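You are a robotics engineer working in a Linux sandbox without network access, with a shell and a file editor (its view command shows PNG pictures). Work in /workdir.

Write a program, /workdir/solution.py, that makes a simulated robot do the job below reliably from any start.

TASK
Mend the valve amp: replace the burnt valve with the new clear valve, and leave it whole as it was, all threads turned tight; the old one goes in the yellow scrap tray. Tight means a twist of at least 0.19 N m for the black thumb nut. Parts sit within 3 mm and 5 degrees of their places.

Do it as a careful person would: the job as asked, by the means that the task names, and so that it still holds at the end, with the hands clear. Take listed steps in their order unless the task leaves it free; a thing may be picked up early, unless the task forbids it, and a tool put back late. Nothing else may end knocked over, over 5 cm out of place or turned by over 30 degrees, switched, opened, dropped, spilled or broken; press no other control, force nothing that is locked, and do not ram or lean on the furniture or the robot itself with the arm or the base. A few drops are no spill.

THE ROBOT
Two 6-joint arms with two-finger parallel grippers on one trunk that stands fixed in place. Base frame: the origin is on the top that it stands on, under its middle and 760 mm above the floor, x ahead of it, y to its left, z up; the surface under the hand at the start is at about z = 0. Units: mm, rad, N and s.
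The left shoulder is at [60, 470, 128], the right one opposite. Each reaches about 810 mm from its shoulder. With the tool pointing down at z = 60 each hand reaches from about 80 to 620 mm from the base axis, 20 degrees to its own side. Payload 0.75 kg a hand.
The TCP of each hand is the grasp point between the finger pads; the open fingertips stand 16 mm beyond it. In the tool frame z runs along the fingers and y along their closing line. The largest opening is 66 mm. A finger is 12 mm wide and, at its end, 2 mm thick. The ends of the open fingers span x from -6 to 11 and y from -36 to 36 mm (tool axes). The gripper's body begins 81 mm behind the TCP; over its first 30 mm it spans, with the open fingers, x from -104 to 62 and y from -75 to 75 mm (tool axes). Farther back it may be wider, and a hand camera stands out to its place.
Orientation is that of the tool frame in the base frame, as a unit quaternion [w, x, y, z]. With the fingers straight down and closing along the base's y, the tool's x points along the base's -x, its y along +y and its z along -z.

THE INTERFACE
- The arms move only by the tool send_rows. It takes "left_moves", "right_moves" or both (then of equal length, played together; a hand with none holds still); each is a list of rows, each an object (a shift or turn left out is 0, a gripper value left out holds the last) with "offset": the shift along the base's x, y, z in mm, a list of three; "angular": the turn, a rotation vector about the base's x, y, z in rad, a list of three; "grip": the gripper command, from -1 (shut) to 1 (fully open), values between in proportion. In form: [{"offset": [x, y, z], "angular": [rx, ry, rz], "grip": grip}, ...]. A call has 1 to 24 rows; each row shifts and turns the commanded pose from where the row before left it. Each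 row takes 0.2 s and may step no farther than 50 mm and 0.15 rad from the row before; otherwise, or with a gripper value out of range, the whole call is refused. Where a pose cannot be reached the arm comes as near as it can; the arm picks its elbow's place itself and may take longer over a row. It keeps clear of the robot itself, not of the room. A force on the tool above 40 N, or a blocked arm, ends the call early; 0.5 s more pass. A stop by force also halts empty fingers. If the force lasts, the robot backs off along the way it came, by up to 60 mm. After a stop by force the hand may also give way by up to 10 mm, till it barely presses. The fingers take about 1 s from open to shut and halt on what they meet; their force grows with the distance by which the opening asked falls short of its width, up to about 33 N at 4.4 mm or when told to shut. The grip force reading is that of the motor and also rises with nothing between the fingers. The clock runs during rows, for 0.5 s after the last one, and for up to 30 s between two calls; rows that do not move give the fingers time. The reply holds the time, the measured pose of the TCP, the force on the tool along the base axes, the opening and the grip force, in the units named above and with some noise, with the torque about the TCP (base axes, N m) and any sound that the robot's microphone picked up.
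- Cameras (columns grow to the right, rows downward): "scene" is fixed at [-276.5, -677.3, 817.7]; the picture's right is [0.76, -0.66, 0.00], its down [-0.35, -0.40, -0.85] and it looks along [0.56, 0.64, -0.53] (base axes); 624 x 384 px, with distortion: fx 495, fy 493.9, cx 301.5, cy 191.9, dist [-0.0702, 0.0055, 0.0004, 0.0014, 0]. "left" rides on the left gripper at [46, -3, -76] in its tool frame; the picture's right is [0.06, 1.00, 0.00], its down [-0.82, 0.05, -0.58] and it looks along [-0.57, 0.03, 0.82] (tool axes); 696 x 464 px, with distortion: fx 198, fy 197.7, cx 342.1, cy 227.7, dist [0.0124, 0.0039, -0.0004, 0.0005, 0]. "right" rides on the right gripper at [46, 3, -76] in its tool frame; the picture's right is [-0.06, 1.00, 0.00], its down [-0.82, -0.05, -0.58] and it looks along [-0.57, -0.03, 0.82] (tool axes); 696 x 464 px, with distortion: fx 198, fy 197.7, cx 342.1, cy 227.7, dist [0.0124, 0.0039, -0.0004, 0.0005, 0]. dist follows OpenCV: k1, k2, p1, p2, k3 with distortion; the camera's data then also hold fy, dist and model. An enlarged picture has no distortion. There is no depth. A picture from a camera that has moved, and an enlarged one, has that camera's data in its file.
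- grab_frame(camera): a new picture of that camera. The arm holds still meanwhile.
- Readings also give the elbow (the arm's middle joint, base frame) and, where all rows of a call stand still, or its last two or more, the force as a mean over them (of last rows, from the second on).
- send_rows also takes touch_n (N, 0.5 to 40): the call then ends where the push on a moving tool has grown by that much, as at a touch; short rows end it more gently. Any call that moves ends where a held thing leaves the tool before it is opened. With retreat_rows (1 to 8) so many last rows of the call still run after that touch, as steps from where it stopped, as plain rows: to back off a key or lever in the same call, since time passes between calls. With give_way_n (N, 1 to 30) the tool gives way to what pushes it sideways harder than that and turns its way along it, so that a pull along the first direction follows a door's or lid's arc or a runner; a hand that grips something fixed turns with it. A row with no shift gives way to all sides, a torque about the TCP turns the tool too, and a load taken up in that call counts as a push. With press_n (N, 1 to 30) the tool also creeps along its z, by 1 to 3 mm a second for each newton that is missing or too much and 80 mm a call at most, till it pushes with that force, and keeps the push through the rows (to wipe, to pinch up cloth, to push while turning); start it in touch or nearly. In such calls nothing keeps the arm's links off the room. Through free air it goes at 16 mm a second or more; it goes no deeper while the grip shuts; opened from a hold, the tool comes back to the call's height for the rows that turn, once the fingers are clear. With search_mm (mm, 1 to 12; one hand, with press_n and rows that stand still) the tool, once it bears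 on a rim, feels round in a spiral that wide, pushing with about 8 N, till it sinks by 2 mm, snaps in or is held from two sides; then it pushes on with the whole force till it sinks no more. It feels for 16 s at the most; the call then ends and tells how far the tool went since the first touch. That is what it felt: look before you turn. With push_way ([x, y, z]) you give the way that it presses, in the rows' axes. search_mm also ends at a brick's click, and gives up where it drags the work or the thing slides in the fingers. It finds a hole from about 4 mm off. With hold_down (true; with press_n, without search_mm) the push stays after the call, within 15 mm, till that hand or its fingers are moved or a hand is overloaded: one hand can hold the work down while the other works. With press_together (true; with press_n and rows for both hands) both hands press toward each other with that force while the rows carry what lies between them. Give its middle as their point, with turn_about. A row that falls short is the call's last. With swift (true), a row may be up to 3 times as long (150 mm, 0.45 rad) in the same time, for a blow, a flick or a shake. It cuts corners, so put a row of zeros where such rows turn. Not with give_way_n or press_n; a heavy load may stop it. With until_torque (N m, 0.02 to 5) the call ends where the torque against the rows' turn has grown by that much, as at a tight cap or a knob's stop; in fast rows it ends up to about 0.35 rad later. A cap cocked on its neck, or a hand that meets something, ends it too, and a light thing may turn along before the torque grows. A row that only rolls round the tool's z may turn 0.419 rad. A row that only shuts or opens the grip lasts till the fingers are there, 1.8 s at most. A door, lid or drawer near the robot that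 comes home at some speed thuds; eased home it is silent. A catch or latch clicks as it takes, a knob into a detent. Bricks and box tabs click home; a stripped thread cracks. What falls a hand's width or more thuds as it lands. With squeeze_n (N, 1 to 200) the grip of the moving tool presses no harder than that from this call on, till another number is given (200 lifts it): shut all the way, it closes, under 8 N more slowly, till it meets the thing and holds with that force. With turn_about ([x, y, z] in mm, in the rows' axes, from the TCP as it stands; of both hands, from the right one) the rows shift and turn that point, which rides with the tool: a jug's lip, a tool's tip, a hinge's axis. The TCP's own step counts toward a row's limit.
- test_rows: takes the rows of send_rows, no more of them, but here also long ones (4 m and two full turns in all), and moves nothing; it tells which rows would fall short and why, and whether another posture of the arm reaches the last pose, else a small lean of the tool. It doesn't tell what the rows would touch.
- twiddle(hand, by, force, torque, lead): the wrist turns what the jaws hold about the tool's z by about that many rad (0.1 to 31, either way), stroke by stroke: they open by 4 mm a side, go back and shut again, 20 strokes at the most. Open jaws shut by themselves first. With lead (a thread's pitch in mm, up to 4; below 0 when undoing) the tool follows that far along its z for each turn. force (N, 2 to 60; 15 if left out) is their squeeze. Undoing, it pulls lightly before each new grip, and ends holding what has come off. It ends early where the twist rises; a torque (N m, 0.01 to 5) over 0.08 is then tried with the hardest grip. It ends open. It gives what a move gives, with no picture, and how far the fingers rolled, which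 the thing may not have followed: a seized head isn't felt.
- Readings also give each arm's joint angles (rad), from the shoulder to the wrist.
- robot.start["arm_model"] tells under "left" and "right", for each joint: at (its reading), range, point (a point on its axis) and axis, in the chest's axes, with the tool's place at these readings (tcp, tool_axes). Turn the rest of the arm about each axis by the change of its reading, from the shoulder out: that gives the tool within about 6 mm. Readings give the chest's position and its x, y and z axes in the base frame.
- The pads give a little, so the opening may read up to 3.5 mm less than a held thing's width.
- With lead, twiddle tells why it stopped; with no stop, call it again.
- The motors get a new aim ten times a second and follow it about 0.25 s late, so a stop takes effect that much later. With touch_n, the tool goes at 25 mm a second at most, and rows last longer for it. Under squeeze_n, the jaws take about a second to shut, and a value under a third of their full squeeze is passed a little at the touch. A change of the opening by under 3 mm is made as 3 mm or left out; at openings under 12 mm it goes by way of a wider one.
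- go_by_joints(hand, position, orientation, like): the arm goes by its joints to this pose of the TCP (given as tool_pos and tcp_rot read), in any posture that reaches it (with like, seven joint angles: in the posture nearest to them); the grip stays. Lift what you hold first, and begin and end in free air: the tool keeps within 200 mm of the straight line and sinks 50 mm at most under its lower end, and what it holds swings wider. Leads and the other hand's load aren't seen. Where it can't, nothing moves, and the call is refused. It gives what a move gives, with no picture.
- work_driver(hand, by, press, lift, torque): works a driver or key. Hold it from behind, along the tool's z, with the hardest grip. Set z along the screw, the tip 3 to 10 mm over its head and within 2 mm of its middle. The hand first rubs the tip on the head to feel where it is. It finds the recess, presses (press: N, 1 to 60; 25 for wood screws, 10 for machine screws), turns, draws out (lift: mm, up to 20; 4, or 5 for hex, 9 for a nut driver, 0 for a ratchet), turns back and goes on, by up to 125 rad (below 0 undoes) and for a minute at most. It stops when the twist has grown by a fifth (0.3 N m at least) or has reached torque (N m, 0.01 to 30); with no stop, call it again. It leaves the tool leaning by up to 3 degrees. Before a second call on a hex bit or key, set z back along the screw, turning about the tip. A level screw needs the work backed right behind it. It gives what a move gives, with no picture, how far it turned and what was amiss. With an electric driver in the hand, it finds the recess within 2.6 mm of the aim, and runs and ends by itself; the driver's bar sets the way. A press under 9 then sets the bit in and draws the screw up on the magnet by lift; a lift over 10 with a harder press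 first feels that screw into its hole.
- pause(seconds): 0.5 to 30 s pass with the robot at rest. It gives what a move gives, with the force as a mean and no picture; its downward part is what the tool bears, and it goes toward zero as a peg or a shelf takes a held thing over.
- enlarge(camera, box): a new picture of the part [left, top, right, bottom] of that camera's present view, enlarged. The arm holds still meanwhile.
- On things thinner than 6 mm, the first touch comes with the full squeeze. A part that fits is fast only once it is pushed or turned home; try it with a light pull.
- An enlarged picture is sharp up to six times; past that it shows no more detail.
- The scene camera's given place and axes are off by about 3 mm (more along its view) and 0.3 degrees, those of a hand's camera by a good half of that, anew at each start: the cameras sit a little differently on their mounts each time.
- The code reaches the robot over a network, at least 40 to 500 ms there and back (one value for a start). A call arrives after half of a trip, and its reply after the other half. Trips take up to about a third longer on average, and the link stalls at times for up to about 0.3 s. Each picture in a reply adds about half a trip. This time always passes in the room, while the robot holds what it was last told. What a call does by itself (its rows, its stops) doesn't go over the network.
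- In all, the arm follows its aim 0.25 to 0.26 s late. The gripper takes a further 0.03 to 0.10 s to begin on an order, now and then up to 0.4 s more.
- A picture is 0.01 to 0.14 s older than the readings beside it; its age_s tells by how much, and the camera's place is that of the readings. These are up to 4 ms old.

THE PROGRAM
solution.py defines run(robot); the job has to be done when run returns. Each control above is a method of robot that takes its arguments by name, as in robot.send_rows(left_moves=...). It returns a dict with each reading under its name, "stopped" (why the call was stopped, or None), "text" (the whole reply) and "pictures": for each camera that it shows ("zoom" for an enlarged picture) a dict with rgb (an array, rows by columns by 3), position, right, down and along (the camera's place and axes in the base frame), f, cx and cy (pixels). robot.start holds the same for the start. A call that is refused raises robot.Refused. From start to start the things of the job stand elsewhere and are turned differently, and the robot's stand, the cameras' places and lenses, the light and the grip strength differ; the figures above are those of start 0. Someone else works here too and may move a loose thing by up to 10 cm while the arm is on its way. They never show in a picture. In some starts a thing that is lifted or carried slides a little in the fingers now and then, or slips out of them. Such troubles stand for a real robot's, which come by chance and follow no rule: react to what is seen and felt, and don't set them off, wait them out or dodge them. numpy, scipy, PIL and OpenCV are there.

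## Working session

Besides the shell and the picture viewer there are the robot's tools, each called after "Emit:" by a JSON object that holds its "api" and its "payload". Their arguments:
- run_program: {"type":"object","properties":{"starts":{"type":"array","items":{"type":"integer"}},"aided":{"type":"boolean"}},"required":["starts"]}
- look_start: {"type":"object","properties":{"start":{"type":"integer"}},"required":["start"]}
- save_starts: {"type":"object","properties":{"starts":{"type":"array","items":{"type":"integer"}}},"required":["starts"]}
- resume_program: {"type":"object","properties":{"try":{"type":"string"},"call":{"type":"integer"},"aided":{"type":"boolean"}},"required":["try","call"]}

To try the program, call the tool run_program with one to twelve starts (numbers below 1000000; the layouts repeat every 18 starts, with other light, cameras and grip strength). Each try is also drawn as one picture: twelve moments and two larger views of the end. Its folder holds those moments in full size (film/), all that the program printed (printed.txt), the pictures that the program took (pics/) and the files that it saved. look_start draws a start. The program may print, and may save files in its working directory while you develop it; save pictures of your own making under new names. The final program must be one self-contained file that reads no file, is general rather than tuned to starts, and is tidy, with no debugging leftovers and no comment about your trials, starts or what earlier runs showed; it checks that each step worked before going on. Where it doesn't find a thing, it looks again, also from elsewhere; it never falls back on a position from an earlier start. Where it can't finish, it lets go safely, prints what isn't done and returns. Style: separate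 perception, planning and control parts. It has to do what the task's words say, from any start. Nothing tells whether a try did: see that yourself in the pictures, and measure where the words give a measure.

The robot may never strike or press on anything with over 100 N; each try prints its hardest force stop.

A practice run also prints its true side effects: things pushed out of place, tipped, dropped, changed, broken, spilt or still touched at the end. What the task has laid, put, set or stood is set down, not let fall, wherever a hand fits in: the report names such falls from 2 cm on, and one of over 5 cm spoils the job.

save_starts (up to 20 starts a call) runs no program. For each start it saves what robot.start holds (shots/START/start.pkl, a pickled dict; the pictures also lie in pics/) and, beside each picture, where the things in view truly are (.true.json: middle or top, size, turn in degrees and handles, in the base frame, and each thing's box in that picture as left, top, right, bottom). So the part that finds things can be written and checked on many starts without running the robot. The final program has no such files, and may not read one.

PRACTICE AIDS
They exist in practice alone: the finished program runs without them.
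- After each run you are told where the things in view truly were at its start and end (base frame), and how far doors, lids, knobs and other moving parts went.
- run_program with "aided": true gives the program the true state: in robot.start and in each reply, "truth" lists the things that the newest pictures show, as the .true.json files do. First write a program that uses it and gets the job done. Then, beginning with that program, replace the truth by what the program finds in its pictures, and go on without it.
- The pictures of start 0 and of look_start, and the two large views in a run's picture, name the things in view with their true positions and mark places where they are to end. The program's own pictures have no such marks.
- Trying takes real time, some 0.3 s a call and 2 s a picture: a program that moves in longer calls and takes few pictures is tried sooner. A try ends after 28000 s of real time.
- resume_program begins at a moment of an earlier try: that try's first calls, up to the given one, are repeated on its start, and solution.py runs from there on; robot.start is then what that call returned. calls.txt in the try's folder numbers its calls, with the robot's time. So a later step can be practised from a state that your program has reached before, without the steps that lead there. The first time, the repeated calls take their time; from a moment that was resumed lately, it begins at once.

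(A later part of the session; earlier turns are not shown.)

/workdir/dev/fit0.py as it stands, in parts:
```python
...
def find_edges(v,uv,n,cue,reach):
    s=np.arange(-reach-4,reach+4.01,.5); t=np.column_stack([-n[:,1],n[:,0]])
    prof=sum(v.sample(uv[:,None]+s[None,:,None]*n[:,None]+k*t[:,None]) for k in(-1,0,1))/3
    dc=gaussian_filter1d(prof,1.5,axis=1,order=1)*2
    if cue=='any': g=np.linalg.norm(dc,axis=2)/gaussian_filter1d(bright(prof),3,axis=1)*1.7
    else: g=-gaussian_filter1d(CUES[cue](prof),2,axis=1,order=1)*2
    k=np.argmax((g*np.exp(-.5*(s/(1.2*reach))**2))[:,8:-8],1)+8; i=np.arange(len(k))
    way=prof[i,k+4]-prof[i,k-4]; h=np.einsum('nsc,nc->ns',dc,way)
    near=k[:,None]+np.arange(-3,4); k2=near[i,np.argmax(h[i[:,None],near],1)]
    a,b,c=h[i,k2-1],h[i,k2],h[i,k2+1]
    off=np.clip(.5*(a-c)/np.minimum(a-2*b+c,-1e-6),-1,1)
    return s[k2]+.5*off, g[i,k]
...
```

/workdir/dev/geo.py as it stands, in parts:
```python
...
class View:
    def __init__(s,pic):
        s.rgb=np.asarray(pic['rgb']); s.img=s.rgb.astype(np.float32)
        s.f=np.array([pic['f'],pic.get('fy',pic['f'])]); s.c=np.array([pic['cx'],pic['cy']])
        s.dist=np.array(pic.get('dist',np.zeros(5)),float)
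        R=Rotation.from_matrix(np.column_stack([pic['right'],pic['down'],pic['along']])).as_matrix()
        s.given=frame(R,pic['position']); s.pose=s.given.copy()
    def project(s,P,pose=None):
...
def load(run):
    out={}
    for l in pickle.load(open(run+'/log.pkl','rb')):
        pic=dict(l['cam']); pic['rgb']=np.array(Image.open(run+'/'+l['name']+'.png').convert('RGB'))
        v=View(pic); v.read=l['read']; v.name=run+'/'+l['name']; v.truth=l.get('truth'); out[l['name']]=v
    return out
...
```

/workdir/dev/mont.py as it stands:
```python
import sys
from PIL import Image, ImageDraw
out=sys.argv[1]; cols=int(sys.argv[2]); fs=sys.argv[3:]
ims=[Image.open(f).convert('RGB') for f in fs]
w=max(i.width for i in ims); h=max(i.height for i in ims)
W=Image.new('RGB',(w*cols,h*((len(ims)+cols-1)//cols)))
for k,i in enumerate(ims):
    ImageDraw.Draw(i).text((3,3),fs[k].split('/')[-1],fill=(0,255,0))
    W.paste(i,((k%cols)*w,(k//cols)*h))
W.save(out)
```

View /workdir/v/m.png

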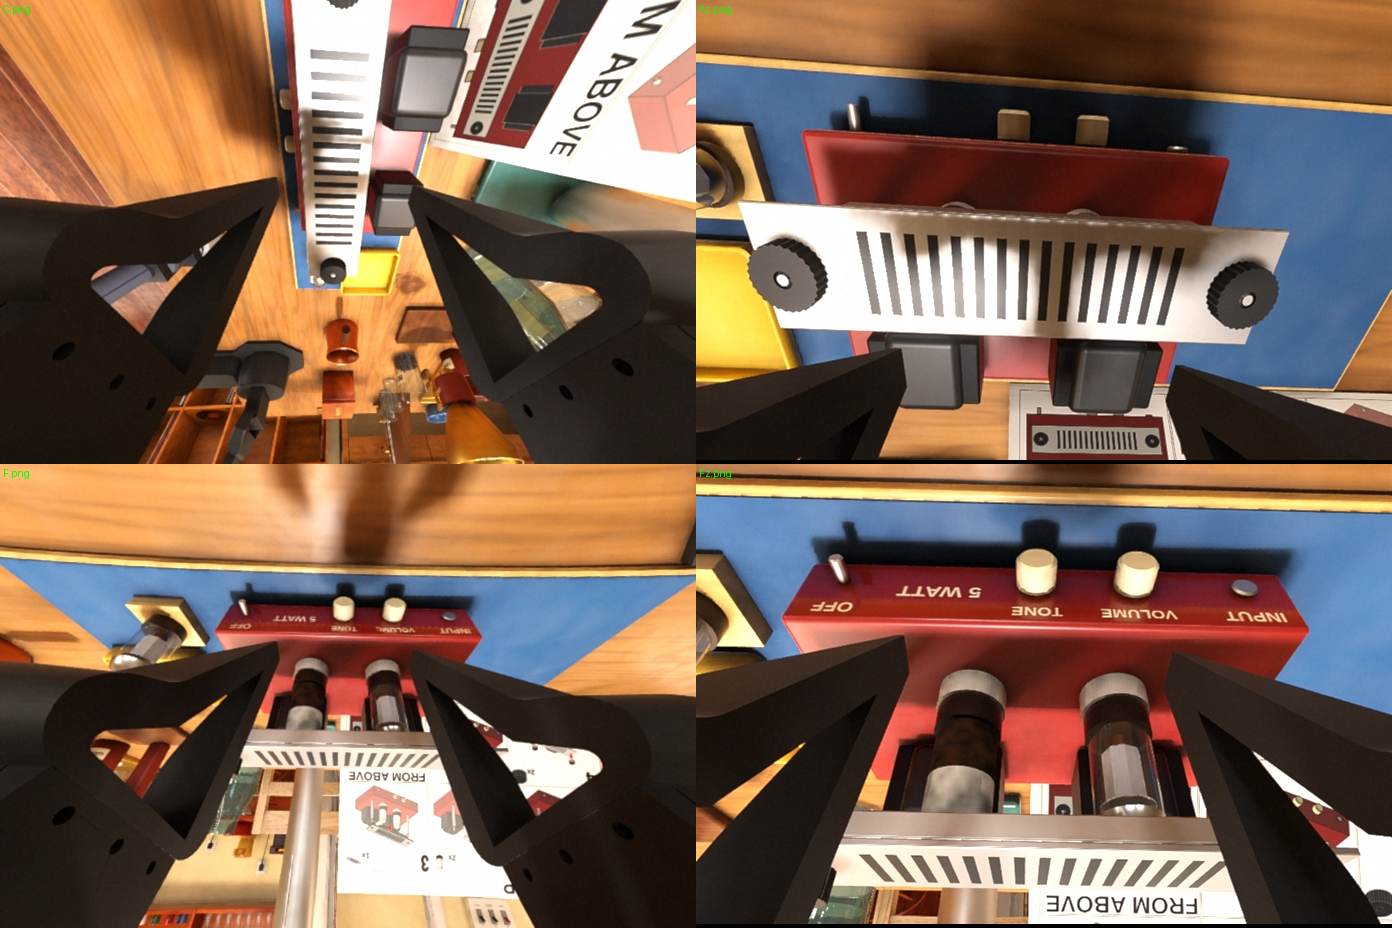

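```bash
mkdir -p /workdir/src && cd /workdir/src && cat > p1_geometry.py <<'E'
"""Mend the valve amp: guard off, burnt valve to the scrap tray, new valve in, guard and nuts back.

Units are mm, rad, N and s. Poses are 4 x 4 matrices, twists are (shift, turn) six-vectors.
"""
import cv2
import numpy as np
from numpy.linalg import norm
from scipy.ndimage import gaussian_filter1d
from scipy.spatial import ConvexHull
from scipy.spatial.transform import Rotation

DEG = np.pi / 180


# ======================================================================================
# Geometry
# ======================================================================================

def rot(vector):
    return cv2.Rodrigues(np.array(vector, float))[0]


def rotvec(matrix):
    return Rotation.from_matrix(matrix).as_rotvec()


def frame(rotation=None, origin=(0, 0, 0)):
    pose = np.eye(4)
    pose[:3, 3] = origin
    if rotation is not None:
        pose[:3, :3] = rotation
    return pose


def axes_frame(axes, origin):
    return frame(Rotation.from_matrix(np.array(axes, float).T).as_matrix(), origin)


def shift(x=0.0, y=0.0, z=0.0):
    return frame(None, (x, y, z))


def upright(origin, yaw=0.0):
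    return frame(rot((0, 0, yaw)), origin)


def small(twist):
    return frame(rot(twist[3:]), twist[:3])


def inverse(pose):
    return frame(pose[:3, :3].T, -pose[:3, :3].T @ pose[:3, 3])


def apply(pose, points):
    return np.asarray(points, float) @ pose[:3, :3].T + pose[:3, 3]


def gap(start, goal):
    """The shift and turn, in base axes, that lead from one pose to another."""
    return np.r_[goal[:3, 3] - start[:3, 3], rotvec(goal[:3, :3] @ start[:3, :3].T)]


def moved(pose, twist):
    return frame(rot(twist[3:]) @ pose[:3, :3], pose[:3, 3] + twist[:3])


def twist_map(pose):
    """Maps a twist in a frame's own axes to the same motion about the base's origin."""
    result = np.zeros((6, 6))
    result[:3, :3] = result[3:, 3:] = pose[:3, :3]
    result[:3, 3:] = np.cross(pose[:3, 3], pose[:3, :3].T).T
    return result


def yaw_of(pose):
    """The heading that lies square to the frame's y axis."""
    return np.arctan2(-pose[0, 1], pose[1, 1])


def wrap(angle, period=2 * np.pi):
    return (angle + period / 2) % period - period / 2


def pointing_down(point, yaw, lean=0.0):
    """A tool pose with the camera behind the fingers, which lean forward along the heading."""
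    return frame(rot((0, 0, yaw)) @ rot((0, np.pi - lean, 0)), point)


class Chain:
    """The kinematics of one arm, from the robot's own description of it."""

    def __init__(self, start, side):
        model = start["arm_model"][side]
        chest = axes_frame(start["chest axes"], start["chest position"])
        self.live = [i for i, axis in enumerate(model["axis"]) if norm(axis) > 0.5]
        self.zero = np.array(model["at"])[self.live]
        self.limits = np.array(model["range"])[self.live]
        self.points = apply(chest, np.array(model["point"])[self.live])
        axes = np.array(model["axis"])[self.live] @ chest[:3, :3].T
        self.axes = axes / norm(axes, axis=1, keepdims=True)
        self.tool = chest @ axes_frame(model["tool_axes"], model["tcp"])

    def forward(self, joints):
        """The tool's pose, and each joint's twist about the base's origin as a column."""
        pose, axes, points = np.eye(4), [], []
        for axis, point, angle in zip(self.axes, self.points, joints - self.zero):
            axes.append(pose[:3, :3] @ axis)
            points.append(apply(pose, point))
            turn = rot(axis * angle)
            pose = pose @ frame(turn, point - turn @ point)
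        return pose @ self.tool, np.hstack([np.cross(points, axes), axes]).T

    def solve(self, goal, joints):
        """The joint angles next to the given ones that reach the goal, or None."""
        for _ in range(25):
            pose, twists = self.forward(joints)
            error = gap(pose, goal)
            if norm(error[:3]) < 0.01 and norm(error[3:]) < 5e-5:
                return joints
            twists[:3] += np.cross(twists[3:].T, pose[:3, 3]).T
            step = np.linalg.lstsq(twists, error, rcond=None)[0]
            joints = joints + step * min(1.0, 0.4 / norm(step))
        return None

    def allows(self, joints, margin=0.06):
        return joints is not None and bool(np.all((joints > self.limits[:, 0] + margin)
                                                  & (joints < self.limits[:, 1] - margin)))
E
cat > p2_parts.py <<'E'


# ======================================================================================
# The parts: their shapes, each in its own frame with z up
# ======================================================================================

class Solid:
    """A convex piece of a part, or a flat marking on it.

    The cue says how its outline stands out in a picture (None: it only hides other things);
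    clear is how far from that outline, in mm, no other edge can be taken for it.
    """

    def __init__(self, points, cue=None, clear=0.0):
        self.points, self.cue, self.clear = np.array(points, float), cue, clear
        self.planes = None
        if np.ptp(self.points[:, 2]) > 0:
            self.planes = np.unique(ConvexHull(self.points).equations.round(5), axis=0)


def box(half_x, half_y, heights, at=(0, 0), radius=0.0):
    angles = np.radians([a + b for a in (0, 90, 180, 270) for b in (1, 30, 60, 89)])
    ways = np.column_stack([np.cos(angles), np.sin(angles)])
    rim = at + np.sign(ways) * (half_x - radius, half_y - radius) + radius * ways
    return [(x, y, z) for x, y in np.unique(rim, axis=0) for z in heights]


def lathe(profile, at=(0, 0)):
    angles = np.arange(32) * np.pi / 16
    return [(at[0] + r * np.cos(a), at[1] + r * np.sin(a), z) for r, z in profile for a in angles]


def cylinder(radius, heights, at=(0, 0)):
    return lathe([(radius, z) for z in heights], at)


MAT_HALF = (95.65, 295.35)
MAT_HEIGHT = 11.0
BLOCK_AT = (-45.0, -185.3)
BLOCK_HEIGHT = 13.5
CHASSIS_HEIGHT = 48.0
STUDS = ((-25.0, -92.0), (-25.0, 92.0))
STUD_HEIGHT = 153.0
SOCKETS = ((-25.0, -36.0), (-25.0, 36.0))
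SOCKET_HEIGHT = 63.0
GUARD_HEIGHT = 141.0
GUARD_DEPTH = 13.0
NUT_RADIUS = 12.2
NUT_HEIGHT = 12.0
VALVE_RADIUS = 16.0
VALVE_HEIGHT = 68.0
PIN_LENGTH = 11.0
TRAY_HALF = (50.0, 55.0)
TRAY_FLOOR = 4.0
TRAY_HEIGHT = 22.0

BOARD = [Solid(box(*MAT_HALF, [0]), "blue", 60),
         Solid(box(24.4, 24.4, [0, BLOCK_HEIGHT], BLOCK_AT), "warm", 15)]
AMP = [Solid(box(70, 115, [6, CHASSIS_HEIGHT], radius=4), "red", 60),
       *(Solid(box(27, 32, [CHASSIS_HEIGHT, 119], (36, y))) for y in (-55.5, 55.5)),
       Solid(box(8, 100, [12, 36], (-78, 0))),
       *(Solid(cylinder(17, [CHASSIS_HEIGHT, SOCKET_HEIGHT], at)) for at in SOCKETS),
       *(Solid(cylinder(4, [CHASSIS_HEIGHT, GUARD_HEIGHT - 2], at)) for at in STUDS),
       *(Solid(cylinder(2.1, [STUD_HEIGHT], at), "light", 1.5) for at in STUDS)]
GUARD = [Solid(box(24, 106, [-1.5, 0]), "any", 8),
         Solid(box(24, 80, [-GUARD_DEPTH, -1.5])),
         *(Solid(box(15.95, 1.95, [0], (0, 9 * i)), "dark", 2.5) for i in range(-7, 8))]
NUT = [Solid(cylinder(NUT_RADIUS, [0, NUT_HEIGHT]), "dark", 8)]
VALVE = [Solid(lathe([(16, 0), (16, 14), (15, 54), (11, 64), (3, 68)]))]
TRAY = [Solid(box(*TRAY_HALF, [0, TRAY_HEIGHT], radius=8), "yellow", 40)]
E
cat > p3_perception.py <<'E'


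# ======================================================================================
# Perception
# ======================================================================================

def brightness(rgb):
    return rgb.sum(-1) + 45.0


CUES = {
    "blue": lambda c: 3 * (c[..., 2] - c[..., 0]) / brightness(c),
    "warm": lambda c: 3 * (c[..., 0] - c[..., 2]) / brightness(c),
    "red": lambda c: 3 * (c[..., 0] - (c[..., 1] + c[..., 2]) / 2) / brightness(c),
    "yellow": lambda c: 3 * (c[..., 1] - c[..., 2]) / brightness(c),
    "light": lambda c: np.log(brightness(c)),
    "dark": lambda c: -np.log(brightness(c)),
}


class Picture:
    """One picture with its lens. Points are given in the camera's own frame."""

    def __init__(self, data):
        self.rgb = np.asarray(data["rgb"], np.float32)
        self.size = np.array(self.rgb.shape[1::-1])
        self.focal = np.array([data["f"], data.get("fy", data["f"])])
        self.centre = np.array([data["cx"], data["cy"]])
        self.dist = np.array(data.get("dist", np.zeros(5)), float)
        self.pose = axes_frame([data["right"], data["down"], data["along"]], data["position"])

    def project(self, points):
        depth = np.maximum(points[..., 2], 1.0)
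        x, y = points[..., 0] / depth, points[..., 1] / depth
        k1, k2, p1, p2, k3 = self.dist
        r2 = np.minimum(x * x + y * y, 6.0)
        gain = 1 + r2 * (k1 + r2 * (k2 + r2 * k3))
        bent = np.stack([x * gain + 2 * p1 * x * y + p2 * (r2 + 2 * x * x),
                         y * gain + 2 * p2 * x * y + p1 * (r2 + 2 * y * y)], -1)
        return bent * self.focal + self.centre

    def shows(self, points, border=4):
        pixels = self.project(points)
        inside = np.all((pixels > border) & (pixels < self.size - 1 - border), axis=-1)
        return inside & (points[..., 2] > 15)

    def colours(self, pixels):
        pixels = pixels.astype(np.float32)
        return cv2.remap(self.rgb, pixels[..., 0], pixels[..., 1], cv2.INTER_LINEAR,
                         borderMode=cv2.BORDER_REPLICATE)

    def find_edges(self, pixels, normals, cue, reach):
        """Searches along each outward normal; gives the way to the best edge, and its strength."""
        steps = np.arange(-reach - 4, reach + 4.01, 0.5)
        lines = pixels[:, None] + steps[:, None] * normals[:, None]
        along = normals[:, None, ::-1] * (-1, 1)
        profile = sum(self.colours(lines + k * along) for k in (-1, 0, 1)) / 3
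        change = 2 * gaussian_filter1d(profile, 1.5, axis=1, order=1)
        if cue == "any":
            strength = 1.7 * norm(change, axis=2) / gaussian_filter1d(brightness(profile), 3, axis=1)
        else:
            strength = -2 * gaussian_filter1d(CUES[cue](profile), 2, axis=1, order=1)
        rows = np.arange(len(pixels))
        best = 8 + np.argmax((strength * np.exp(-0.35 * (steps / reach) ** 2))[:, 8:-8], axis=1)
        slope = np.einsum("nsc,nc->ns", change, profile[rows, best + 4] - profile[rows, best - 4])
        near = best[:, None] + np.arange(-3, 4)
        peak = near[rows, np.argmax(slope[rows[:, None], near], axis=1)]
        before, at, after = (slope[rows, peak + k] for k in (-1, 0, 1))
        fraction = np.clip(0.5 * (before - after) / np.minimum(before - 2 * at + after, -1e-6), -1, 1)
        return steps[peak] + 0.5 * fraction, strength[rows, best]


class Body:
    """A rigid thing whose pose is estimated, relative to the thing that carries it."""

    def __init__(self, name, solids, slot):
        self.name, self.solids, self.slot = name, solids, slot
        self.parent, self.seat = None, np.eye(4)


class World:
    """One Kalman filter over the arm's reading errors, the camera's mount and all parts' poses."""

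    JOINT_ERROR = np.array([1.5, 1.5, 1.5, 2.5, 2.5, 3.0]) * DEG
    HAND_ERROR = np.array([0.7, 0.7, 0.7, 0.4 * DEG, 0.4 * DEG, 0.4 * DEG])
    MOUNT_ERROR = np.array([1.2, 1.2, 1.2, 0.2 * DEG, 0.2 * DEG, 0.2 * DEG])

    def __init__(self, chain, mount):
        self.chain, self.joints, self.opening = chain, chain.zero, 66.0
        self.state, self.cov = np.zeros(6), np.diag(self.JOINT_ERROR ** 2)
        self.bodies = []
        self.hand = self.add("hand", [], None, np.eye(4), self.HAND_ERROR)
        self.camera = self.add("camera", [], self.hand, mount, self.MOUNT_ERROR)

    def add(self, name, solids, parent, seat, doubt):
        body = Body(name, solids, slice(len(self.state), len(self.state) + 6))
        self.state, self.cov = np.pad(self.state, (0, 6)), np.pad(self.cov, (0, 6))
        self.bodies.append(body)
        self.put(body, parent, seat, doubt)
        return body

    def put(self, body, parent, seat, doubt):
        """Starts a body's estimate anew, at this pose on this parent."""
        body.parent, body.seat = parent, seat
        self.state[body.slot] = self.cov[body.slot] = self.cov[:, body.slot] = 0
        self.loosen(body, doubt)

    def hand_over(self, body, parent, doubt):
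        self.put(body, parent, inverse(self.pose(parent)) @ self.pose(body), doubt)

    def loosen(self, body, doubt):
        self.cov[body.slot, body.slot] += np.diag(np.square(doubt))

    def follow(self, joints, opening):
        """Takes new joint readings; what was known of the hand's local error fades as it moves."""
        kept, slot = np.exp(-norm(joints - self.joints) / 0.3), self.hand.slot
        self.joints, self.opening = joints, opening
        self.state[slot] *= kept
        self.cov[slot] *= kept
        self.cov[:, slot] *= kept
        self.loosen(self.hand, self.HAND_ERROR * np.sqrt(1 - kept ** 2))

    def layout(self, state):
        """Each body's pose, and how it moves with the state."""
        result = {None: (np.eye(4), np.zeros((6, len(state))))}

        def place(body):
            if body not in result:
                base, sway = place(body.parent)
                sway = sway.copy()
                if body is self.hand:
                    base, sway[:, :6] = self.chain.forward(self.joints + state[:6])
                pose = base @ body.seat @ small(state[body.slot])
                sway[:, body.slot] = twist_map(frame((base @ body.seat)[:3, :3], pose[:3, 3]))
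                result[body] = pose, sway
            return result[body]

        for body in self.bodies:
            place(body)
        return result

    def pose(self, body):
        return self.layout(self.state)[body][0]

    def joints_for(self, pose, near):
        """The joint readings at which the hand truly has this pose, or None."""
        offsets = self.state[:6]
        joints = self.chain.solve(pose @ inverse(small(self.state[self.hand.slot])), near + offsets)
        return None if joints is None else joints - offsets


class Edges:
    """Points on a solid's outline (in its body's frame), and where the picture shows them."""

    def __init__(self, body, solid, points, pixels, normals, found):
        self.body, self.solid, self.points = body, solid, points
        self.pixels, self.normals, self.found = pixels, normals, found


class Fit:
    """Brings the outlines of the parts onto the edges in a picture of the hand's camera."""

    SPACING = 6.0

    def __init__(self, world, picture):
        self.world, self.picture = world, picture
        self.lens = inverse(world.chain.forward(world.joints)[0] @ world.camera.seat) @ picture.pose
        self.lens[:3, 3] = 0
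        if abs(picture.focal[0] / world.focal - 1) < 1e-3:
            self.lens = np.eye(4)
        self.state, self.cov, self.edges = world.state, world.cov, []

    def outline(self, solid, to_view):
        """Evenly spread points of a solid's silhouette, with their pixels and outward normals."""
        corners = apply(to_view, solid.points)
        if corners[:, 2].max() < 15:
            return None
        eye = inverse(to_view)[:3, 3]
        towards = solid.points - eye
        if solid.planes is None:
            if eye[2] < solid.points[0, 2] + 1:
                return None
            axis = np.array([0, 0, -1.0])
        else:
            axis = -solid.planes[np.argmax(solid.planes @ np.r_[eye, 1]), :3]
        if (towards @ axis).min() < 1:
            return None
        side = np.cross(axis, np.eye(3)[np.argmin(abs(axis))])
        flat = towards @ np.column_stack([side, np.cross(axis, side)]) / (towards @ axis)[:, None]
        ring = solid.points[ConvexHull(flat).vertices]
        ring = np.vstack([ring, ring[:1]])
        run = np.r_[0, np.cumsum(norm(np.diff(ring, axis=0), axis=1))]
        depth = max(norm(towards, axis=1).min(), 60.0)
        count = int(np.clip(run[-1] * self.picture.focal[0] / depth / self.SPACING, 12, 260))
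        at = (np.arange(count) + 0.5) * run[-1] / count
        points, ahead, behind = (np.column_stack([np.interp(at + d, run, c, period=run[-1]) for c in ring.T])
                                 for d in (0, 0.4 * run[-1] / count, -0.4 * run[-1] / count))
        straight = norm(ahead - behind, axis=1) > 0.77 * run[-1] / count
        keep = straight & self.picture.shows(apply(to_view, points))
        pixels, ahead, behind = (self.picture.project(apply(to_view, p[keep])) for p in (points, ahead, behind))
        normals = (ahead - behind)[:, ::-1] * (1, -1)
        return points[keep], pixels, normals / (norm(normals, axis=1, keepdims=True) + 1e-9)

    def hidden(self, points, layout, own=None, margin=0.0):
        """Which of these points (base frame) the fingers or other solids hide from the camera."""
        camera = layout[self.world.camera][0]
        result = behind_fingers(apply(inverse(camera), points), self.world.opening)
        for body in self.world.bodies:
            if not body.solids:
                continue
            to_body = inverse(layout[body][0])
            eye, ends = apply(to_body, camera[:3, 3]), apply(to_body, points)
            length = norm(ends - eye, axis=1)
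            for solid in body.solids:
                if solid is own or solid.planes is None:
                    continue
                height = solid.planes @ np.r_[eye, 1] - margin
                rate = (ends - eye) @ solid.planes[:, :3].T
                cross = -height / np.where(abs(rate) < 1e-9, 1e-9, rate)
                enters = np.where(rate < 0, cross, 0).max(1)
                leaves = np.where(rate >= 0, cross, np.inf).min(1)
                result |= (enters < leaves) & (enters < 1 - (1.5 + 2 * margin) / length)
        return result

    def match(self, reach):
        """Looks for the edges of all solids that can't be mistaken within this reach (pixels)."""
        layout = self.world.layout(self.state)
        to_camera = inverse(layout[self.world.camera][0] @ self.lens)
        self.edges, drawn = [], []
        for body in self.world.bodies:
            to_view = to_camera @ layout[body][0]
            for solid in body.solids:
                depth = norm(apply(to_view, solid.points.mean(0)))
                if solid.cue and reach <= max(2.5, solid.clear * self.picture.focal[0] / depth):
                    outline = self.outline(solid, to_view)
                    if outline and len(outline[0]):
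                        drawn.append((body, solid, *outline))
        if not drawn:
            return
        everything = np.vstack([apply(layout[body][0], points) for body, _, points, _, _ in drawn])
        seen = np.split(~self.hidden(everything, layout), np.cumsum([len(d[2]) for d in drawn])[:-1])
        for (body, solid, points, pixels, normals), keep in zip(drawn, seen):
            if keep.any():
                way, strength = self.picture.find_edges(pixels[keep], normals[keep], solid.cue, reach)
                self.edges.append(Edges(body, solid, points[keep], pixels[keep] + way[:, None] * normals[keep],
                                        normals[keep], strength > 0.04))

    def misfit(self, edges, layout):
        """The misfit in pixels, its change with the state, and the misfit that is to be expected."""
        (pose, sway), (camera, camera_sway) = layout[edges.body], layout[self.world.camera]
        camera = camera @ self.lens
        points = apply(pose, edges.points)
        seen = apply(inverse(camera), points)
        error = np.sum((self.picture.project(seen) - edges.pixels) * edges.normals, axis=1)
        scale = self.picture.focal[0] / seen[:, 2:]
        pull = scale * np.column_stack([edges.normals, -np.sum(edges.normals * seen[:, :2], axis=1) / seen[:, 2]])
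        pull = pull @ camera[:3, :3].T
        slope = np.hstack([pull, np.cross(points, pull)]) @ (sway - camera_sway)
        return error, slope, np.hypot(0.35, 0.15 * norm(pull, axis=1))

    def solve(self, reach):
        prior, cov = self.world.state, self.world.cov
        for _ in range(4 if self.edges else 0):
            layout = self.world.layout(self.state)
            error, slope, noise = map(np.concatenate, zip(*(self.misfit(e, layout) for e in self.edges)))
            noise = np.maximum(noise, reach / 8)
            weight = np.concatenate([e.found for e in self.edges]) / (1 + (error / noise) ** 2) / (3 * noise) ** 2
            information = slope.T @ (slope * weight[:, None])
            self.cov = np.linalg.solve(np.eye(len(prior)) + cov @ information, cov)
            self.state = prior + self.cov @ (slope.T @ (weight * (slope @ (self.state - prior) - error)))

    def track(self, doubt):
        """Fits from coarse to fine, beginning with a search as wide as this angle."""
        reach = max(doubt * self.picture.focal[0], 4.0)
        while True:
            self.match(max(round(reach), 2))
            self.solve(reach)
            if reach < 1.5:
                return self
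            reach *= 0.55

    def agreement(self, body=None):
        """How many outline points (of one body, or all) are in view, and the share that lies on edges."""
        layout, good = self.world.layout(self.state), [np.zeros(0)]
        for edges in self.edges:
            if body in (None, edges.body):
                error, _, noise = self.misfit(edges, layout)
                good.append(edges.found & (abs(error) < 2 * noise))
        good = np.concatenate(good)
        return len(good), good.sum() / max(len(good), 1)

    def accept(self):
        self.world.state, self.world.cov = self.state.copy(), (self.cov + self.cov.T) / 2


def behind_fingers(points, opening):
    """Which points (camera frame) lie behind the fingers, at this opening."""
    x, y = (points[:, :2] / np.maximum(points[:, 2:], 1.0)).T
    across, down = abs(x + 0.061 * y - 0.001), y - 0.061 * x + 0.228
    tip = opening * 0.0052
    return (down > -0.04 + 0.08 * (across - tip)) & (across > tip * (1 + 1.08 * np.maximum(down, 0)) - 0.035)
E
cat > p5_control.py <<'E'


# ======================================================================================
# Control
# ======================================================================================

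class Trouble(Exception):
    """A step did not work."""


class Arm:
    """Moves one hand to true poses, by way of the world's estimate of the reading errors."""

    PLAY = np.array([6.0, 7.0, 4.0, 2.5, 3.0, 6.0]) * 1e-3

    def __init__(self, robot, side):
        self.robot, self.side, self.chain = robot, side, Chain(robot.start, side)
        picture = Picture(robot.start["pictures"][side])
        self.world = World(self.chain, shift(-2.8) @ inverse(self.read_pose(robot.start)) @ picture.pose)
        self.world.focal = picture.focal[0]
        self.lag = np.zeros(6)
        self.take(robot.start)

    def read_pose(self, reply):
        w, x, y, z = reply[self.side + "_tcp_rot"]
        return frame(Rotation.from_quat([x, y, z, w]).as_matrix(), reply[self.side + "_tool_pos"])

    def take(self, reply):
        rough = np.array(reply[self.side + "_joint angles"])[self.chain.live]
        joints = self.chain.solve(self.read_pose(reply), rough)
        self.reply, self.opening = reply, reply[self.side + "_opening"]
        self.force = np.array(reply[self.side + "_wrist_force"])
        self.torque = np.array(reply[self.side + "_torque"])
        self.world.follow(rough if joints is None else joints, self.opening)
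        return reply

    @property
    def pose(self):
        return self.world.pose(self.world.hand)

    def route(self, goal, step, turn=0.12, least=1):
        """Joint readings along the straight way to the goal, or None where the arm can't follow it."""
        start = self.pose
        way = gap(start, goal)
        count = int(max(least, np.ceil(norm(way[:3]) / step), np.ceil(norm(way[3:]) / turn)))
        route = [self.world.joints]
        for k in range(1, count + 1):
            joints = self.world.joints_for(moved(start, way * k / count), route[-1])
            if not self.chain.allows(joints):
                return None
            route.append(joints)
        return route

    def rows_along(self, route):
        """Rows that follow a route and take up each joint's play where it turns round."""
        rows, last = [], self.chain.forward(route[0] + self.lag)[0]
        anchor = route[0].copy()
        for joints in route[1:]:
            going = abs(joints - anchor) > 4e-4
            self.lag = np.where(going, np.sign(joints - anchor) * self.PLAY, self.lag)
            anchor = np.where(going, joints, anchor)
            pose = self.chain.forward(joints + self.lag)[0]
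            step, last = gap(last, pose), pose
            rows.append({"offset": step[:3].tolist(), "angular": step[3:].tolist()})
        return rows

    def send(self, rows, **options):
        """Plays the rows; True if they ran to their end."""
        for first in range(0, len(rows), 24):
            self.take(self.robot.send_rows(**{self.side + "_moves": rows[first:first + 24]}, **options))
            if self.reply["stopped"]:
                self.lag = np.zeros(6)
                return False
        return True

    def move(self, goal, step=30.0, least=1, **options):
        route = self.route(goal, step, least=least)
        if route is None:
            raise Trouble("a pose is out of the arm's reach")
        return self.send(self.rows_along(route), **options)

    def grip(self, opening, **options):
        self.send([{"grip": float(np.clip(opening / 33 - 1, -1, 1))}], **options)

    def picture(self, box=None):
        if box is None:
            return Picture(self.robot.grab_frame(camera=self.side)["pictures"][self.side])
        return Picture(self.robot.enlarge(camera=self.side, box=[int(v) for v in box])["pictures"]["zoom"])
E
cat > ../dev/dbg.py <<'E'

# ---------------------------------------------------------------- development only
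import pickle, base64, zlib, time
from PIL import Image
np.set_printoptions(precision=2,suppress=True,linewidth=170)
class Log:
    f=None; n=0; pics=0
def log(*a):
    if Log.f is None: Log.f=open('log.txt','w')
    print(*a,file=Log.f,flush=True)
def six(T): return np.r_[T[:3,3],np.degrees(rotvec(T[:3,:3]))]
def tsix(T): return np.r_[T[:3,3],np.degrees(rotvec(T[:3,:3]@pointing_down((0,0,0),yaw_of(T))[:3,:3].T))[:2],np.degrees(yaw_of(T))]
def dsix(d): return np.r_[d[:3],np.degrees(d[3:])]
class Spy:
    def __init__(s,robot,first=0): s.r=robot; s.start=robot.start; s.Refused=robot.Refused; Log.n=first; s.truth=robot.start.get('truth')
    def __getattr__(s,name):
        f=getattr(s.r,name)
        def call(**k):
            r=f(**k); Log.n+=1
            if r.get('truth'): s.truth=r['truth']
            if name not in('grab_frame','enlarge'):
                a={x:(y if not x.endswith('_moves') else '%d rows sum %s g %s'%(len(y),np.sum([w.get('offset',[0,0,0]) for w in y],0).round(1),y[-1].get('grip'))) for x,y in k.items()}
                side='right' if 'right_moves' in k or k.get('hand')=='right' else 'left'
                extra=[l for l in r['text'].split('\n') if not l.split(':')[0].strip() in r or l.startswith('stopped')]
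                log('#%d'%Log.n,name,a,'t',r.get('t'),'p',r.get(side+'_tool_pos'),'F',r.get(side+'_wrist_force'),'T',r.get(side+'_torque'),'op',r.get(side+'_opening'),r.get(side+'_grip_force'),'STOP' if r['stopped'] else '',r['stopped'] or '',{x:y for x,y in r.items() if x not in KNOWN and not x.startswith(('left_','right_'))} or '')
                if name!='send_rows' or r['stopped'] or any(x in k for x in('press_n','search_mm')) or 'sound' in r['text']: log('   TEXT',r['text'][:900].replace('\n',' | '))
            return r
        return call
KNOWN={'stopped','text','t','chest position','chest axes','pictures','truth','taken'}
def draw(fit,fn,k=1):
    im=np.clip(fit.picture.rgb,0,255).astype(np.uint8)
    if k!=1: im=cv2.resize(im,None,fx=k,fy=k,interpolation=cv2.INTER_CUBIC)
    lay=fit.world.layout(fit.state)
    for e in fit.edges:
        err,_,noise=fit.misfit(e,lay); uv=e.pixels+err[:,None]*e.normals
        for a,g in zip(uv,e.found&(abs(err)<2*noise)):
            x,y=np.round((a+.5)*k-.5).astype(int); im[max(y,0):y+2,max(x,0):x+2]=(0,255,0) if g else (255,0,255)
    Image.fromarray(im).save(fn)
def keep(obj,fn):
    pickle.dump(obj,open(fn,'wb'))
def pack(o,seen=None):
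    """plain data for checkpoints"""
    return zlib.compress(pickle.dumps(o))
def world_data(w):
    return dict(state=w.state.copy(),cov=w.cov.copy(),joints=w.joints.copy(),opening=w.opening,focal=w.focal,chain=dict(w.chain.__dict__),
        bodies=[(b.name,b.parent.name if b.parent else None,b.seat.copy(),bool(b.solids)) for b in w.bodies])
def shape_of(name): return dict(board=BOARD,amp=AMP,guard=GUARD,nut=NUT,valve=VALVE,tray=TRAY).get(name.split()[-1].rstrip('0123456789'),[])
def world_from(d):
    c=Chain.__new__(Chain); c.__dict__.update(d['chain']); w=World(c,np.eye(4)); w.focal=d['focal']; w.joints=d['joints']; w.opening=d['opening']
    for name,par,seat,has in d['bodies'][2:]: w.add(name,shape_of(name) if has else [],None,seat,np.zeros(6))
    by={b.name:b for b in w.bodies}
    for name,par,seat,has in d['bodies']: by[name].parent=by.get(par); by[name].seat=seat
    w.state=d['state'].copy(); w.cov=d['cov'].copy(); w.by=by
    return w
def save_look(world,pic,tag=''):
    name='L%03d%s'%(Log.n,tag)
    Image.fromarray(pic.rgb.astype(np.uint8)).save(name+'.png',compress_level=1)
    keep(dict(world=world_data(world),pic={k:v for k,v in pic.__dict__.items() if k!='rgb'}),name+'.pkl')
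    return name
def load_look(name):
    d=pickle.load(open(name+'.pkl','rb')); p=Picture.__new__(Picture); p.__dict__.update(d['pic']); p.rgb=np.array(Image.open(name+'.png').convert('RGB'),np.float32)
    return world_from(d['world']),p
E
cat > ../dev/x0.py <<'E'
def sd(a,b,c,d=0,e=0,f=0): return np.array([a,b,c,d*DEG,e*DEG,f*DEG])
class X:
    def __init__(s,robot,ck=None):
        s.robot=Spy(robot,ck['n'] if ck else 0)
        if ck:
            s.arm=a=Arm.__new__(Arm); a.robot=s.robot; a.side='left'; a.world=world_from(ck['world']); a.chain=a.world.chain; a.lag=ck['lag']
            if 'left_tool_pos' in robot.start: a.take(robot.start)
            else: a.take(ck['reply'])
        else:
            s.arm=a=Arm(s.robot,'left'); w=a.world
            board=w.add('board',BOARD,None,shift(265,150,11),sd(4,4,2,.1,.1,1))
            amp=w.add('amp',AMP,board,np.eye(4),sd(4,4,.1,.03,.03,1))
            guard=w.add('guard',GUARD,amp,shift(-25,0,GUARD_HEIGHT),sd(.4,.4,.1,.1,.05,.2))
            for i in(0,1): w.add('nut%d'%i,NUT,amp,shift(*STUDS[i],GUARD_HEIGHT),sd(.1,.1,.1))
            for i in(0,1): w.add('valve%d'%i,VALVE,amp,shift(*SOCKETS[i],SOCKET_HEIGHT),sd(.1,.1,.1))
            w.add('valve2',VALVE,board,shift(*BLOCK_AT,14),sd(.5,.5,.1))
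            w.add('tray',TRAY,board,shift(44,-232,0),sd(4,4,.1,0,0,2))
        s.w=a.world; s.b={b.name:b for b in s.w.bodies}
    def ck(s):
        keep(dict(n=Log.n,world=world_data(s.w),lag=s.arm.lag,reply={k:v for k,v in s.arm.reply.items() if k!='pictures'}),'ck%03d.pkl'%Log.n); log('CHECKPOINT',Log.n)
    def P(s,n): return s.w.pose(s.b[n])
    def look(s,doubt=2,box=None,use=True):
        pic=s.arm.picture(box); name=save_look(s.w,pic); h0=inverse(s.P('amp'))@s.arm.pose
        fit=Fit(s.w,pic).track(doubt*DEG); draw(fit,name+'_o.png')
        if use: fit.accept()
        log('#%d look'%Log.n,{b.name:'%d/%.2f'%fit.agreement(b) for b in s.w.bodies if fit.agreement(b)[0]},'hand',tsix(s.arm.pose),'corr',dsix(gap(h0,inverse(s.P('amp'))@s.arm.pose)))
    def settle(s,goal,n=3,tol=.4):
        for i in range(n):
            e=gap(s.arm.pose,goal); log('   err',dsix(e))
            if norm(e[:3])<tol and norm(e[3:])<.01: return
            s.arm.move(goal,least=2)
        log('   err',dsix(gap(s.arm.pose,goal)))
    def go(s,p,yaw,lean=0,n=0,**k):
        g=pointing_down(p,yaw*DEG,lean*DEG); r=s.arm.move(g,**k)
        if n: s.settle(g,n)
        return r
    def truth(s,*names):
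        for t in (s.robot.truth or []):
            if any(n in t['name'] for n in names): log('   TRUTH',{k:v for k,v in t.items() if k in('name','centre','yaw','tilt','now','foot_top_z')})
    def scene(s,tag,box=(170,150,380,340)):
        r=s.robot.enlarge(camera='scene',box=list(box)); Image.fromarray(r['pictures']['zoom']['rgb']).save('S%03d%s.png'%(Log.n,tag))
E
cat > ../dev/x1.py <<'E'
def run(robot):
    x=X(robot); a=x.arm
    x.go((250,150,290),-10); x.look(8); x.look(2)
    x.go((240,150,260),-80); x.look(5)
    for nut in ('nut1',):
        p=x.P(nut)[:3,3]
        x.go(p+(0,0,60),-75,n=3); x.look(3)
        p=x.P(nut)[:3,3]
        x.go(p+(0,0,36),-75,n=4); x.look(1); x.look(.7,box=(226,66,458,221))
        a.grip(40); x.look(1)
        p=x.P(nut)[:3,3]
        x.go(p+(0,0,18),-75,n=4,step=5); x.look(1); x.look(.7,box=(226,100,458,255),use=False)
        x.ck()
        a.grip(0,squeeze_n=15); x.look(1); x.look(.7,box=(226,100,458,255),use=False); x.truth('nut','amp')
        r=a.take(x.robot.twiddle(hand='left',by=-6.28,force=25,torque=.6,lead=-1.0)); x.look(1,use=False); x.look(.7,box=(226,100,458,255),use=False); x.truth('nut','amp'); x.scene('')
        log(tsix(a.pose)); x.ck()
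E
cat > ../dev/mk.sh <<'E'
#!/bin/bash
# mk.sh EXPERIMENT [checkpoint.pkl]
cd /workdir
cat src/p*.py dev/dbg.py dev/x0.py > solution.py
if [ -n "$2" ]; then python - "$2" >> solution.py <<'P'
import sys,base64,zlib
print("CK=pickle.loads(zlib.decompress(base64.b64decode('%s')))"%base64.b64encode(zlib.compress(open(sys.argv[1],'rb').read())).decode())
P
else echo "CK=None" >> solution.py; fi
cat dev/$1.py >> solution.py
cat src/p*.py dev/dbg.py dev/x0.py > dev/S.py
python -m py_compile solution.py
E
chmod +x ../dev/mk.sh; cd ..; dev/mk.sh x1
cat > dev/t4.py <<'E'
from S import *
import geo
class R: pass
r=R(); r.start=pickle.load(open('../shots/0/start.pkl','rb')); r.Refused=Exception
x=X(r); V=geo.load('../runs/004_start0')
import json
for k in('A','Az','B','Bz','C','D','E','Ez','F'):
    v=V[k]; x.arm.take(v.read); G=v.given
    pic=Picture(dict(rgb=v.rgb,f=v.f[0],fy=v.f[1],cx=v.c[0],cy=v.c[1],dist=v.dist,right=G[:3,0],down=G[:3,1],along=G[:3,2],position=G[:3,3]))
    t=time.time(); fit=Fit(x.w,pic).track((8 if k=='A' else 3)*DEG); fit.accept()
    print(k,'%.2f'%(time.time()-t),{b.name:'%d/%.2f'%fit.agreement(b) for b in x.w.bodies if fit.agreement(b)[0]},np.degrees(x.w.state[:6]),dsix(x.w.state[6:12]),dsix(x.w.state[12:18]))
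    draw(fit,'../v/o%s.png'%k)
print(six(x.P('board')),six(x.P('amp')),six(x.P('tray')))
E
cd dev; python t4.py; cd ..; python dev/mont.py v/m.png 2 v/o{A,Az,B,Bz,E,Ez}.png
```

```text
A 0.09 {'board': '81/0.95', 'amp': '44/0.98', 'guard': '226/0.84', 'nut0': '17/1.00', 'nut1': '13/1.00', 'tray': '17/0.82'} [ 1.19  0.44 -0.28 -3.26 -0.34  0.2 ] [ 0.02 -0.05 -0.01 -0.09 -0.1  -0.  ] [-0.14 -0.03 -0.07 -0.02  0.01  0.01]
Az 0.13 {'board': '91/0.95', 'amp': '68/1.00', 'guard': '504/0.93', 'nut0': '32/0.97', 'nut1': '32/1.00', 'tray': '8/0.75'} [ 0.46 -0.13  0.41 -3.28 -0.27 -1.09] [ 0.08 -0.28  0.02  0.08 -0.14  0.01] [-0.78 -0.24 -0.14 -0.02 -0.05 -0.03]
B 0.09 {'board': '74/0.99', 'amp': '60/0.90', 'guard': '233/0.95', 'nut0': '4/1.00', 'nut1': '25/0.88'} [ 0.65  0.01  0.26 -3.43 -0.22 -0.44] [-0.19  0.13 -0.    0.   -0.09  0.04] [-0.77 -0.21 -0.12 -0.01 -0.05 -0.04]
Bz 0.13 {'board': '15/0.87', 'amp': '33/0.97', 'guard': '277/0.94', 'nut1': '113/0.81'} [ 0.64 -0.02  0.27 -3.42 -0.2  -0.4 ] [-0.2   0.06  0.02 -0.02 -0.08  0.04] [-0.78 -0.25 -0.11 -0.01 -0.05 -0.04]
C 0.09 {'board': '52/1.00', 'amp': '48/0.98', 'guard': '292/0.91', 'nut0': '15/1.00', 'nut1': '3/0.00', 'tray': '19/0.47'} [ 0.63 -0.07  0.33 -3.37 -0.37 -0.45] [-0.01 -0.08  0.07 -0.14 -0.21  0.1 ] [-0.98 -0.09  0.02 -0.05  0.    0.  ]
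D 0.05 {'board': '61/0.93', 'amp': '39/0.90', 'tray': '46/0.41'} [ 0.72 -0.19  0.49 -3.37 -0.44 -0.07] [-0.02 -0.17 -0.07  0.03 -0.11 -0.04] [-0.94 -0.08 -0.01 -0.05  0.01  0.  ]
E 0.05 {'board': '78/0.85', 'amp': '55/0.69', 'tray': '63/0.48'} [ 0.68 -0.09  0.41 -3.35 -0.51 -0.04] [ 0.08 -0.06  0.35 -0.06 -0.18 -0.13] [-1.   -0.12 -0.07 -0.07  0.02  0.01]
Ez 0.08 {'board': '145/0.57', 'tray': '55/0.29'} [ 0.77 -0.09  0.44 -3.37 -0.62  0.08] [ 0.21 -0.2   0.38 -0.19 -0.24 -0.07] [-1.04 -0.13 -0.21 -0.07  0.04  0.03]
F 0.09 {'board': '83/0.95', 'amp': '22/0.64', 'guard': '269/0.82', 'nut0': '6/0.83'} [ 0.76 -0.27  0.54 -3.3  -0.41  0.17] [-0.21 -0.01  1.1  -0.02 -0.23  0.03] [-1.15 -0.41  0.14 -0.13  0.03  0.02]
[266.35 154.37  11.4   -0.02   0.06   0.42] [266.45 155.46  11.46  -0.04   0.06   0.45] [312.92 -73.34  11.44  -0.02   0.06  -0.25]
```

View /workdir/v/m.png

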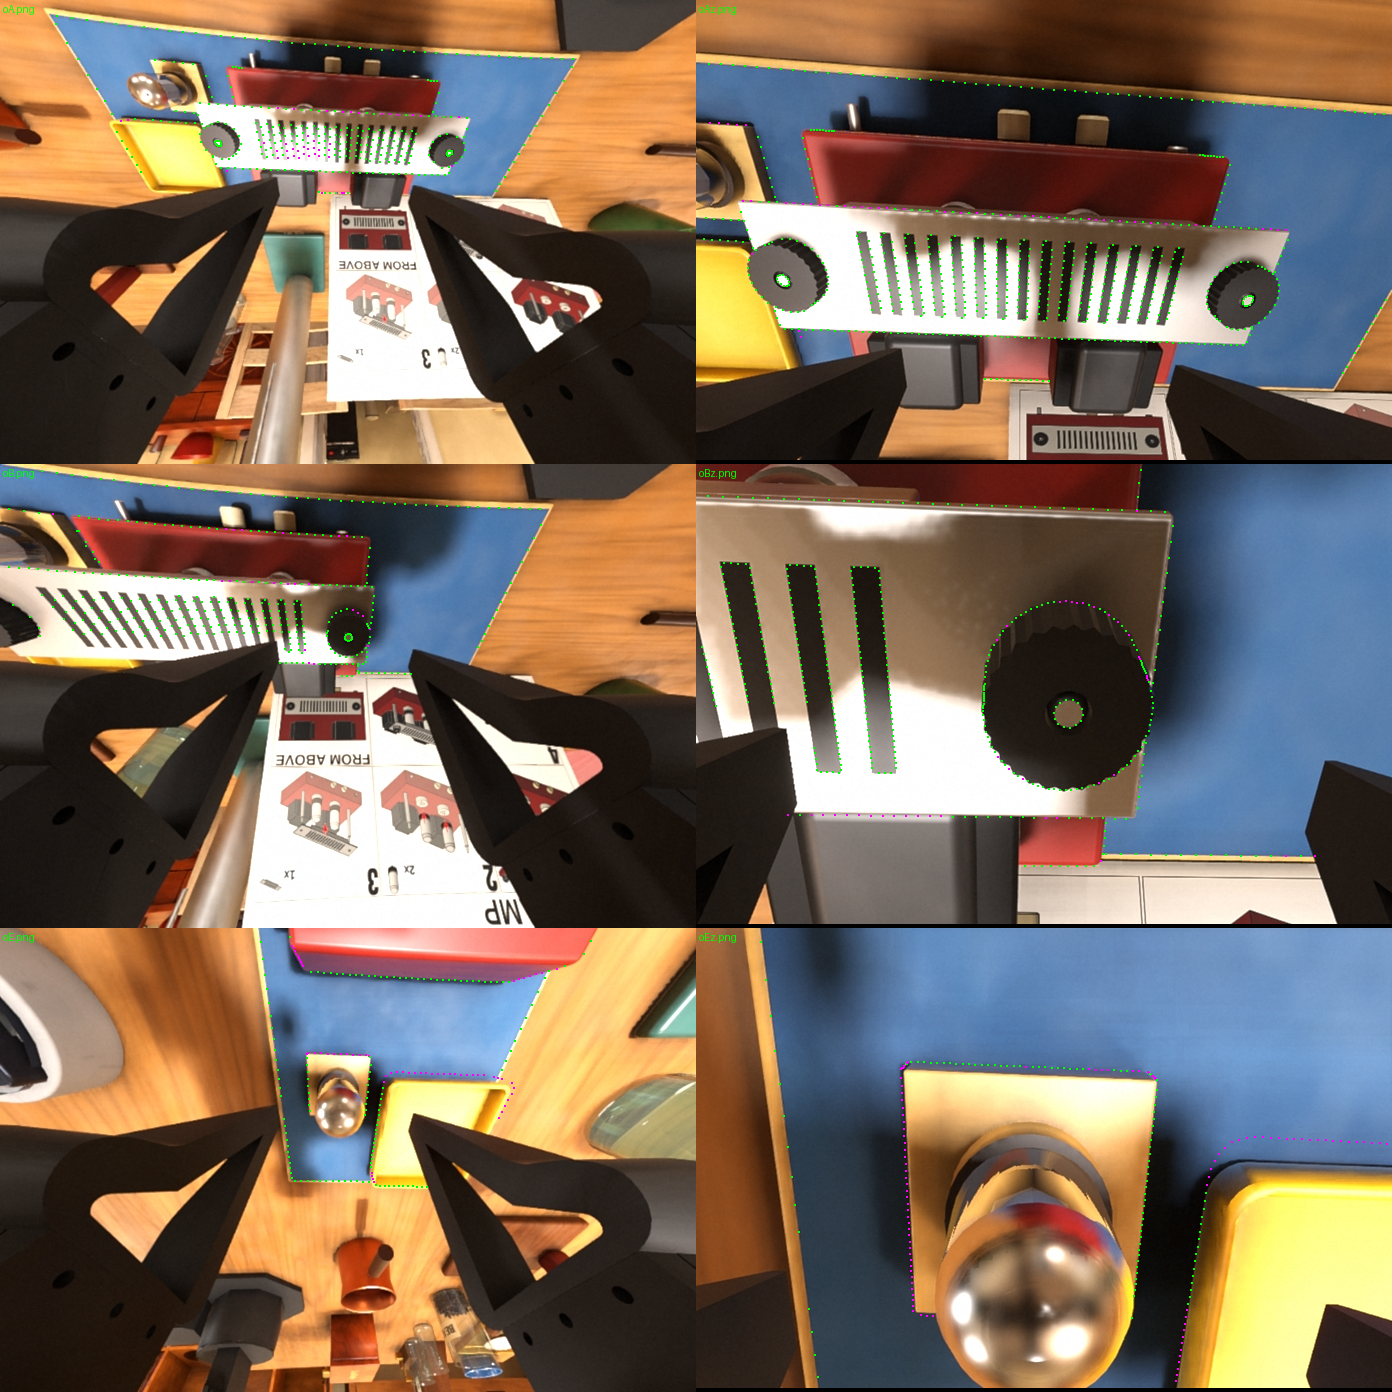

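```bash
cd /workdir; python - <<'E'
import re
p='src/p3_perception.py'; s=open(p).read()
a=s.index("        self.lens = inverse(world.chain.forward"); b=s.index("        self.state, self.cov, self.edges = world.state")
s=s[:a]+s[b:]
s=s.replace("self.lens","self.picture.lens")
s=s.replace('''data["position"])

    def project''','''data["position"])
        self.lens = np.eye(4)

    def project''')
open(p,'w').write(s)
p='src/p5_control.py'; s=open(p).read()
s=s.replace('''        picture = Picture(robot.start["pictures"][side])
        self.world = World(self.chain, shift(-2.8) @ inverse(self.read_pose(robot.start)) @ picture.pose)
        self.world.focal = picture.focal[0]
''','''        self.mount = inverse(self.read_pose(robot.start)) @ Picture(robot.start["pictures"][side]).pose
        self.world = World(self.chain, shift(-2.8) @ self.mount)
''')
a=s.index("    def picture(self")
s=s[:a]+'''    def picture(self, box=None):
        """A new picture of the hand's camera, or of a part of its view."""
        if box is None:
            picture = Picture(self.robot.grab_frame(camera=self.side)["pictures"][self.side])
            joints = self.chain.solve(picture.pose @ inverse(self.mount), self.world.joints)
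            if joints is not None:
                self.world.follow(joints, self.opening)
        else:
            picture = Picture(self.robot.enlarge(camera=self.side, box=[int(v) for v in box])["pictures"]["zoom"])
            camera = self.chain.forward(self.world.joints)[0] @ self.mount
            picture.lens = frame(camera[:3, :3].T @ picture.pose[:3, :3])
        return picture
'''
open(p,'w').write(s)
p='dev/dbg.py'; s=open(p).read()
s=s.replace("focal=w.focal,","").replace("w.focal=d['focal']; ","")
open(p,'w').write(s)
p='dev/x0.py'; s=open(p).read()
s=s.replace("a.lag=ck['lag']","a.lag=ck['lag']; a.mount=ck['mount']").replace("lag=s.arm.lag,","lag=s.arm.lag,mount=s.arm.mount,")
open(p,'w').write(s)
E
dev/mk.sh x1
```

```text
(no output)
```

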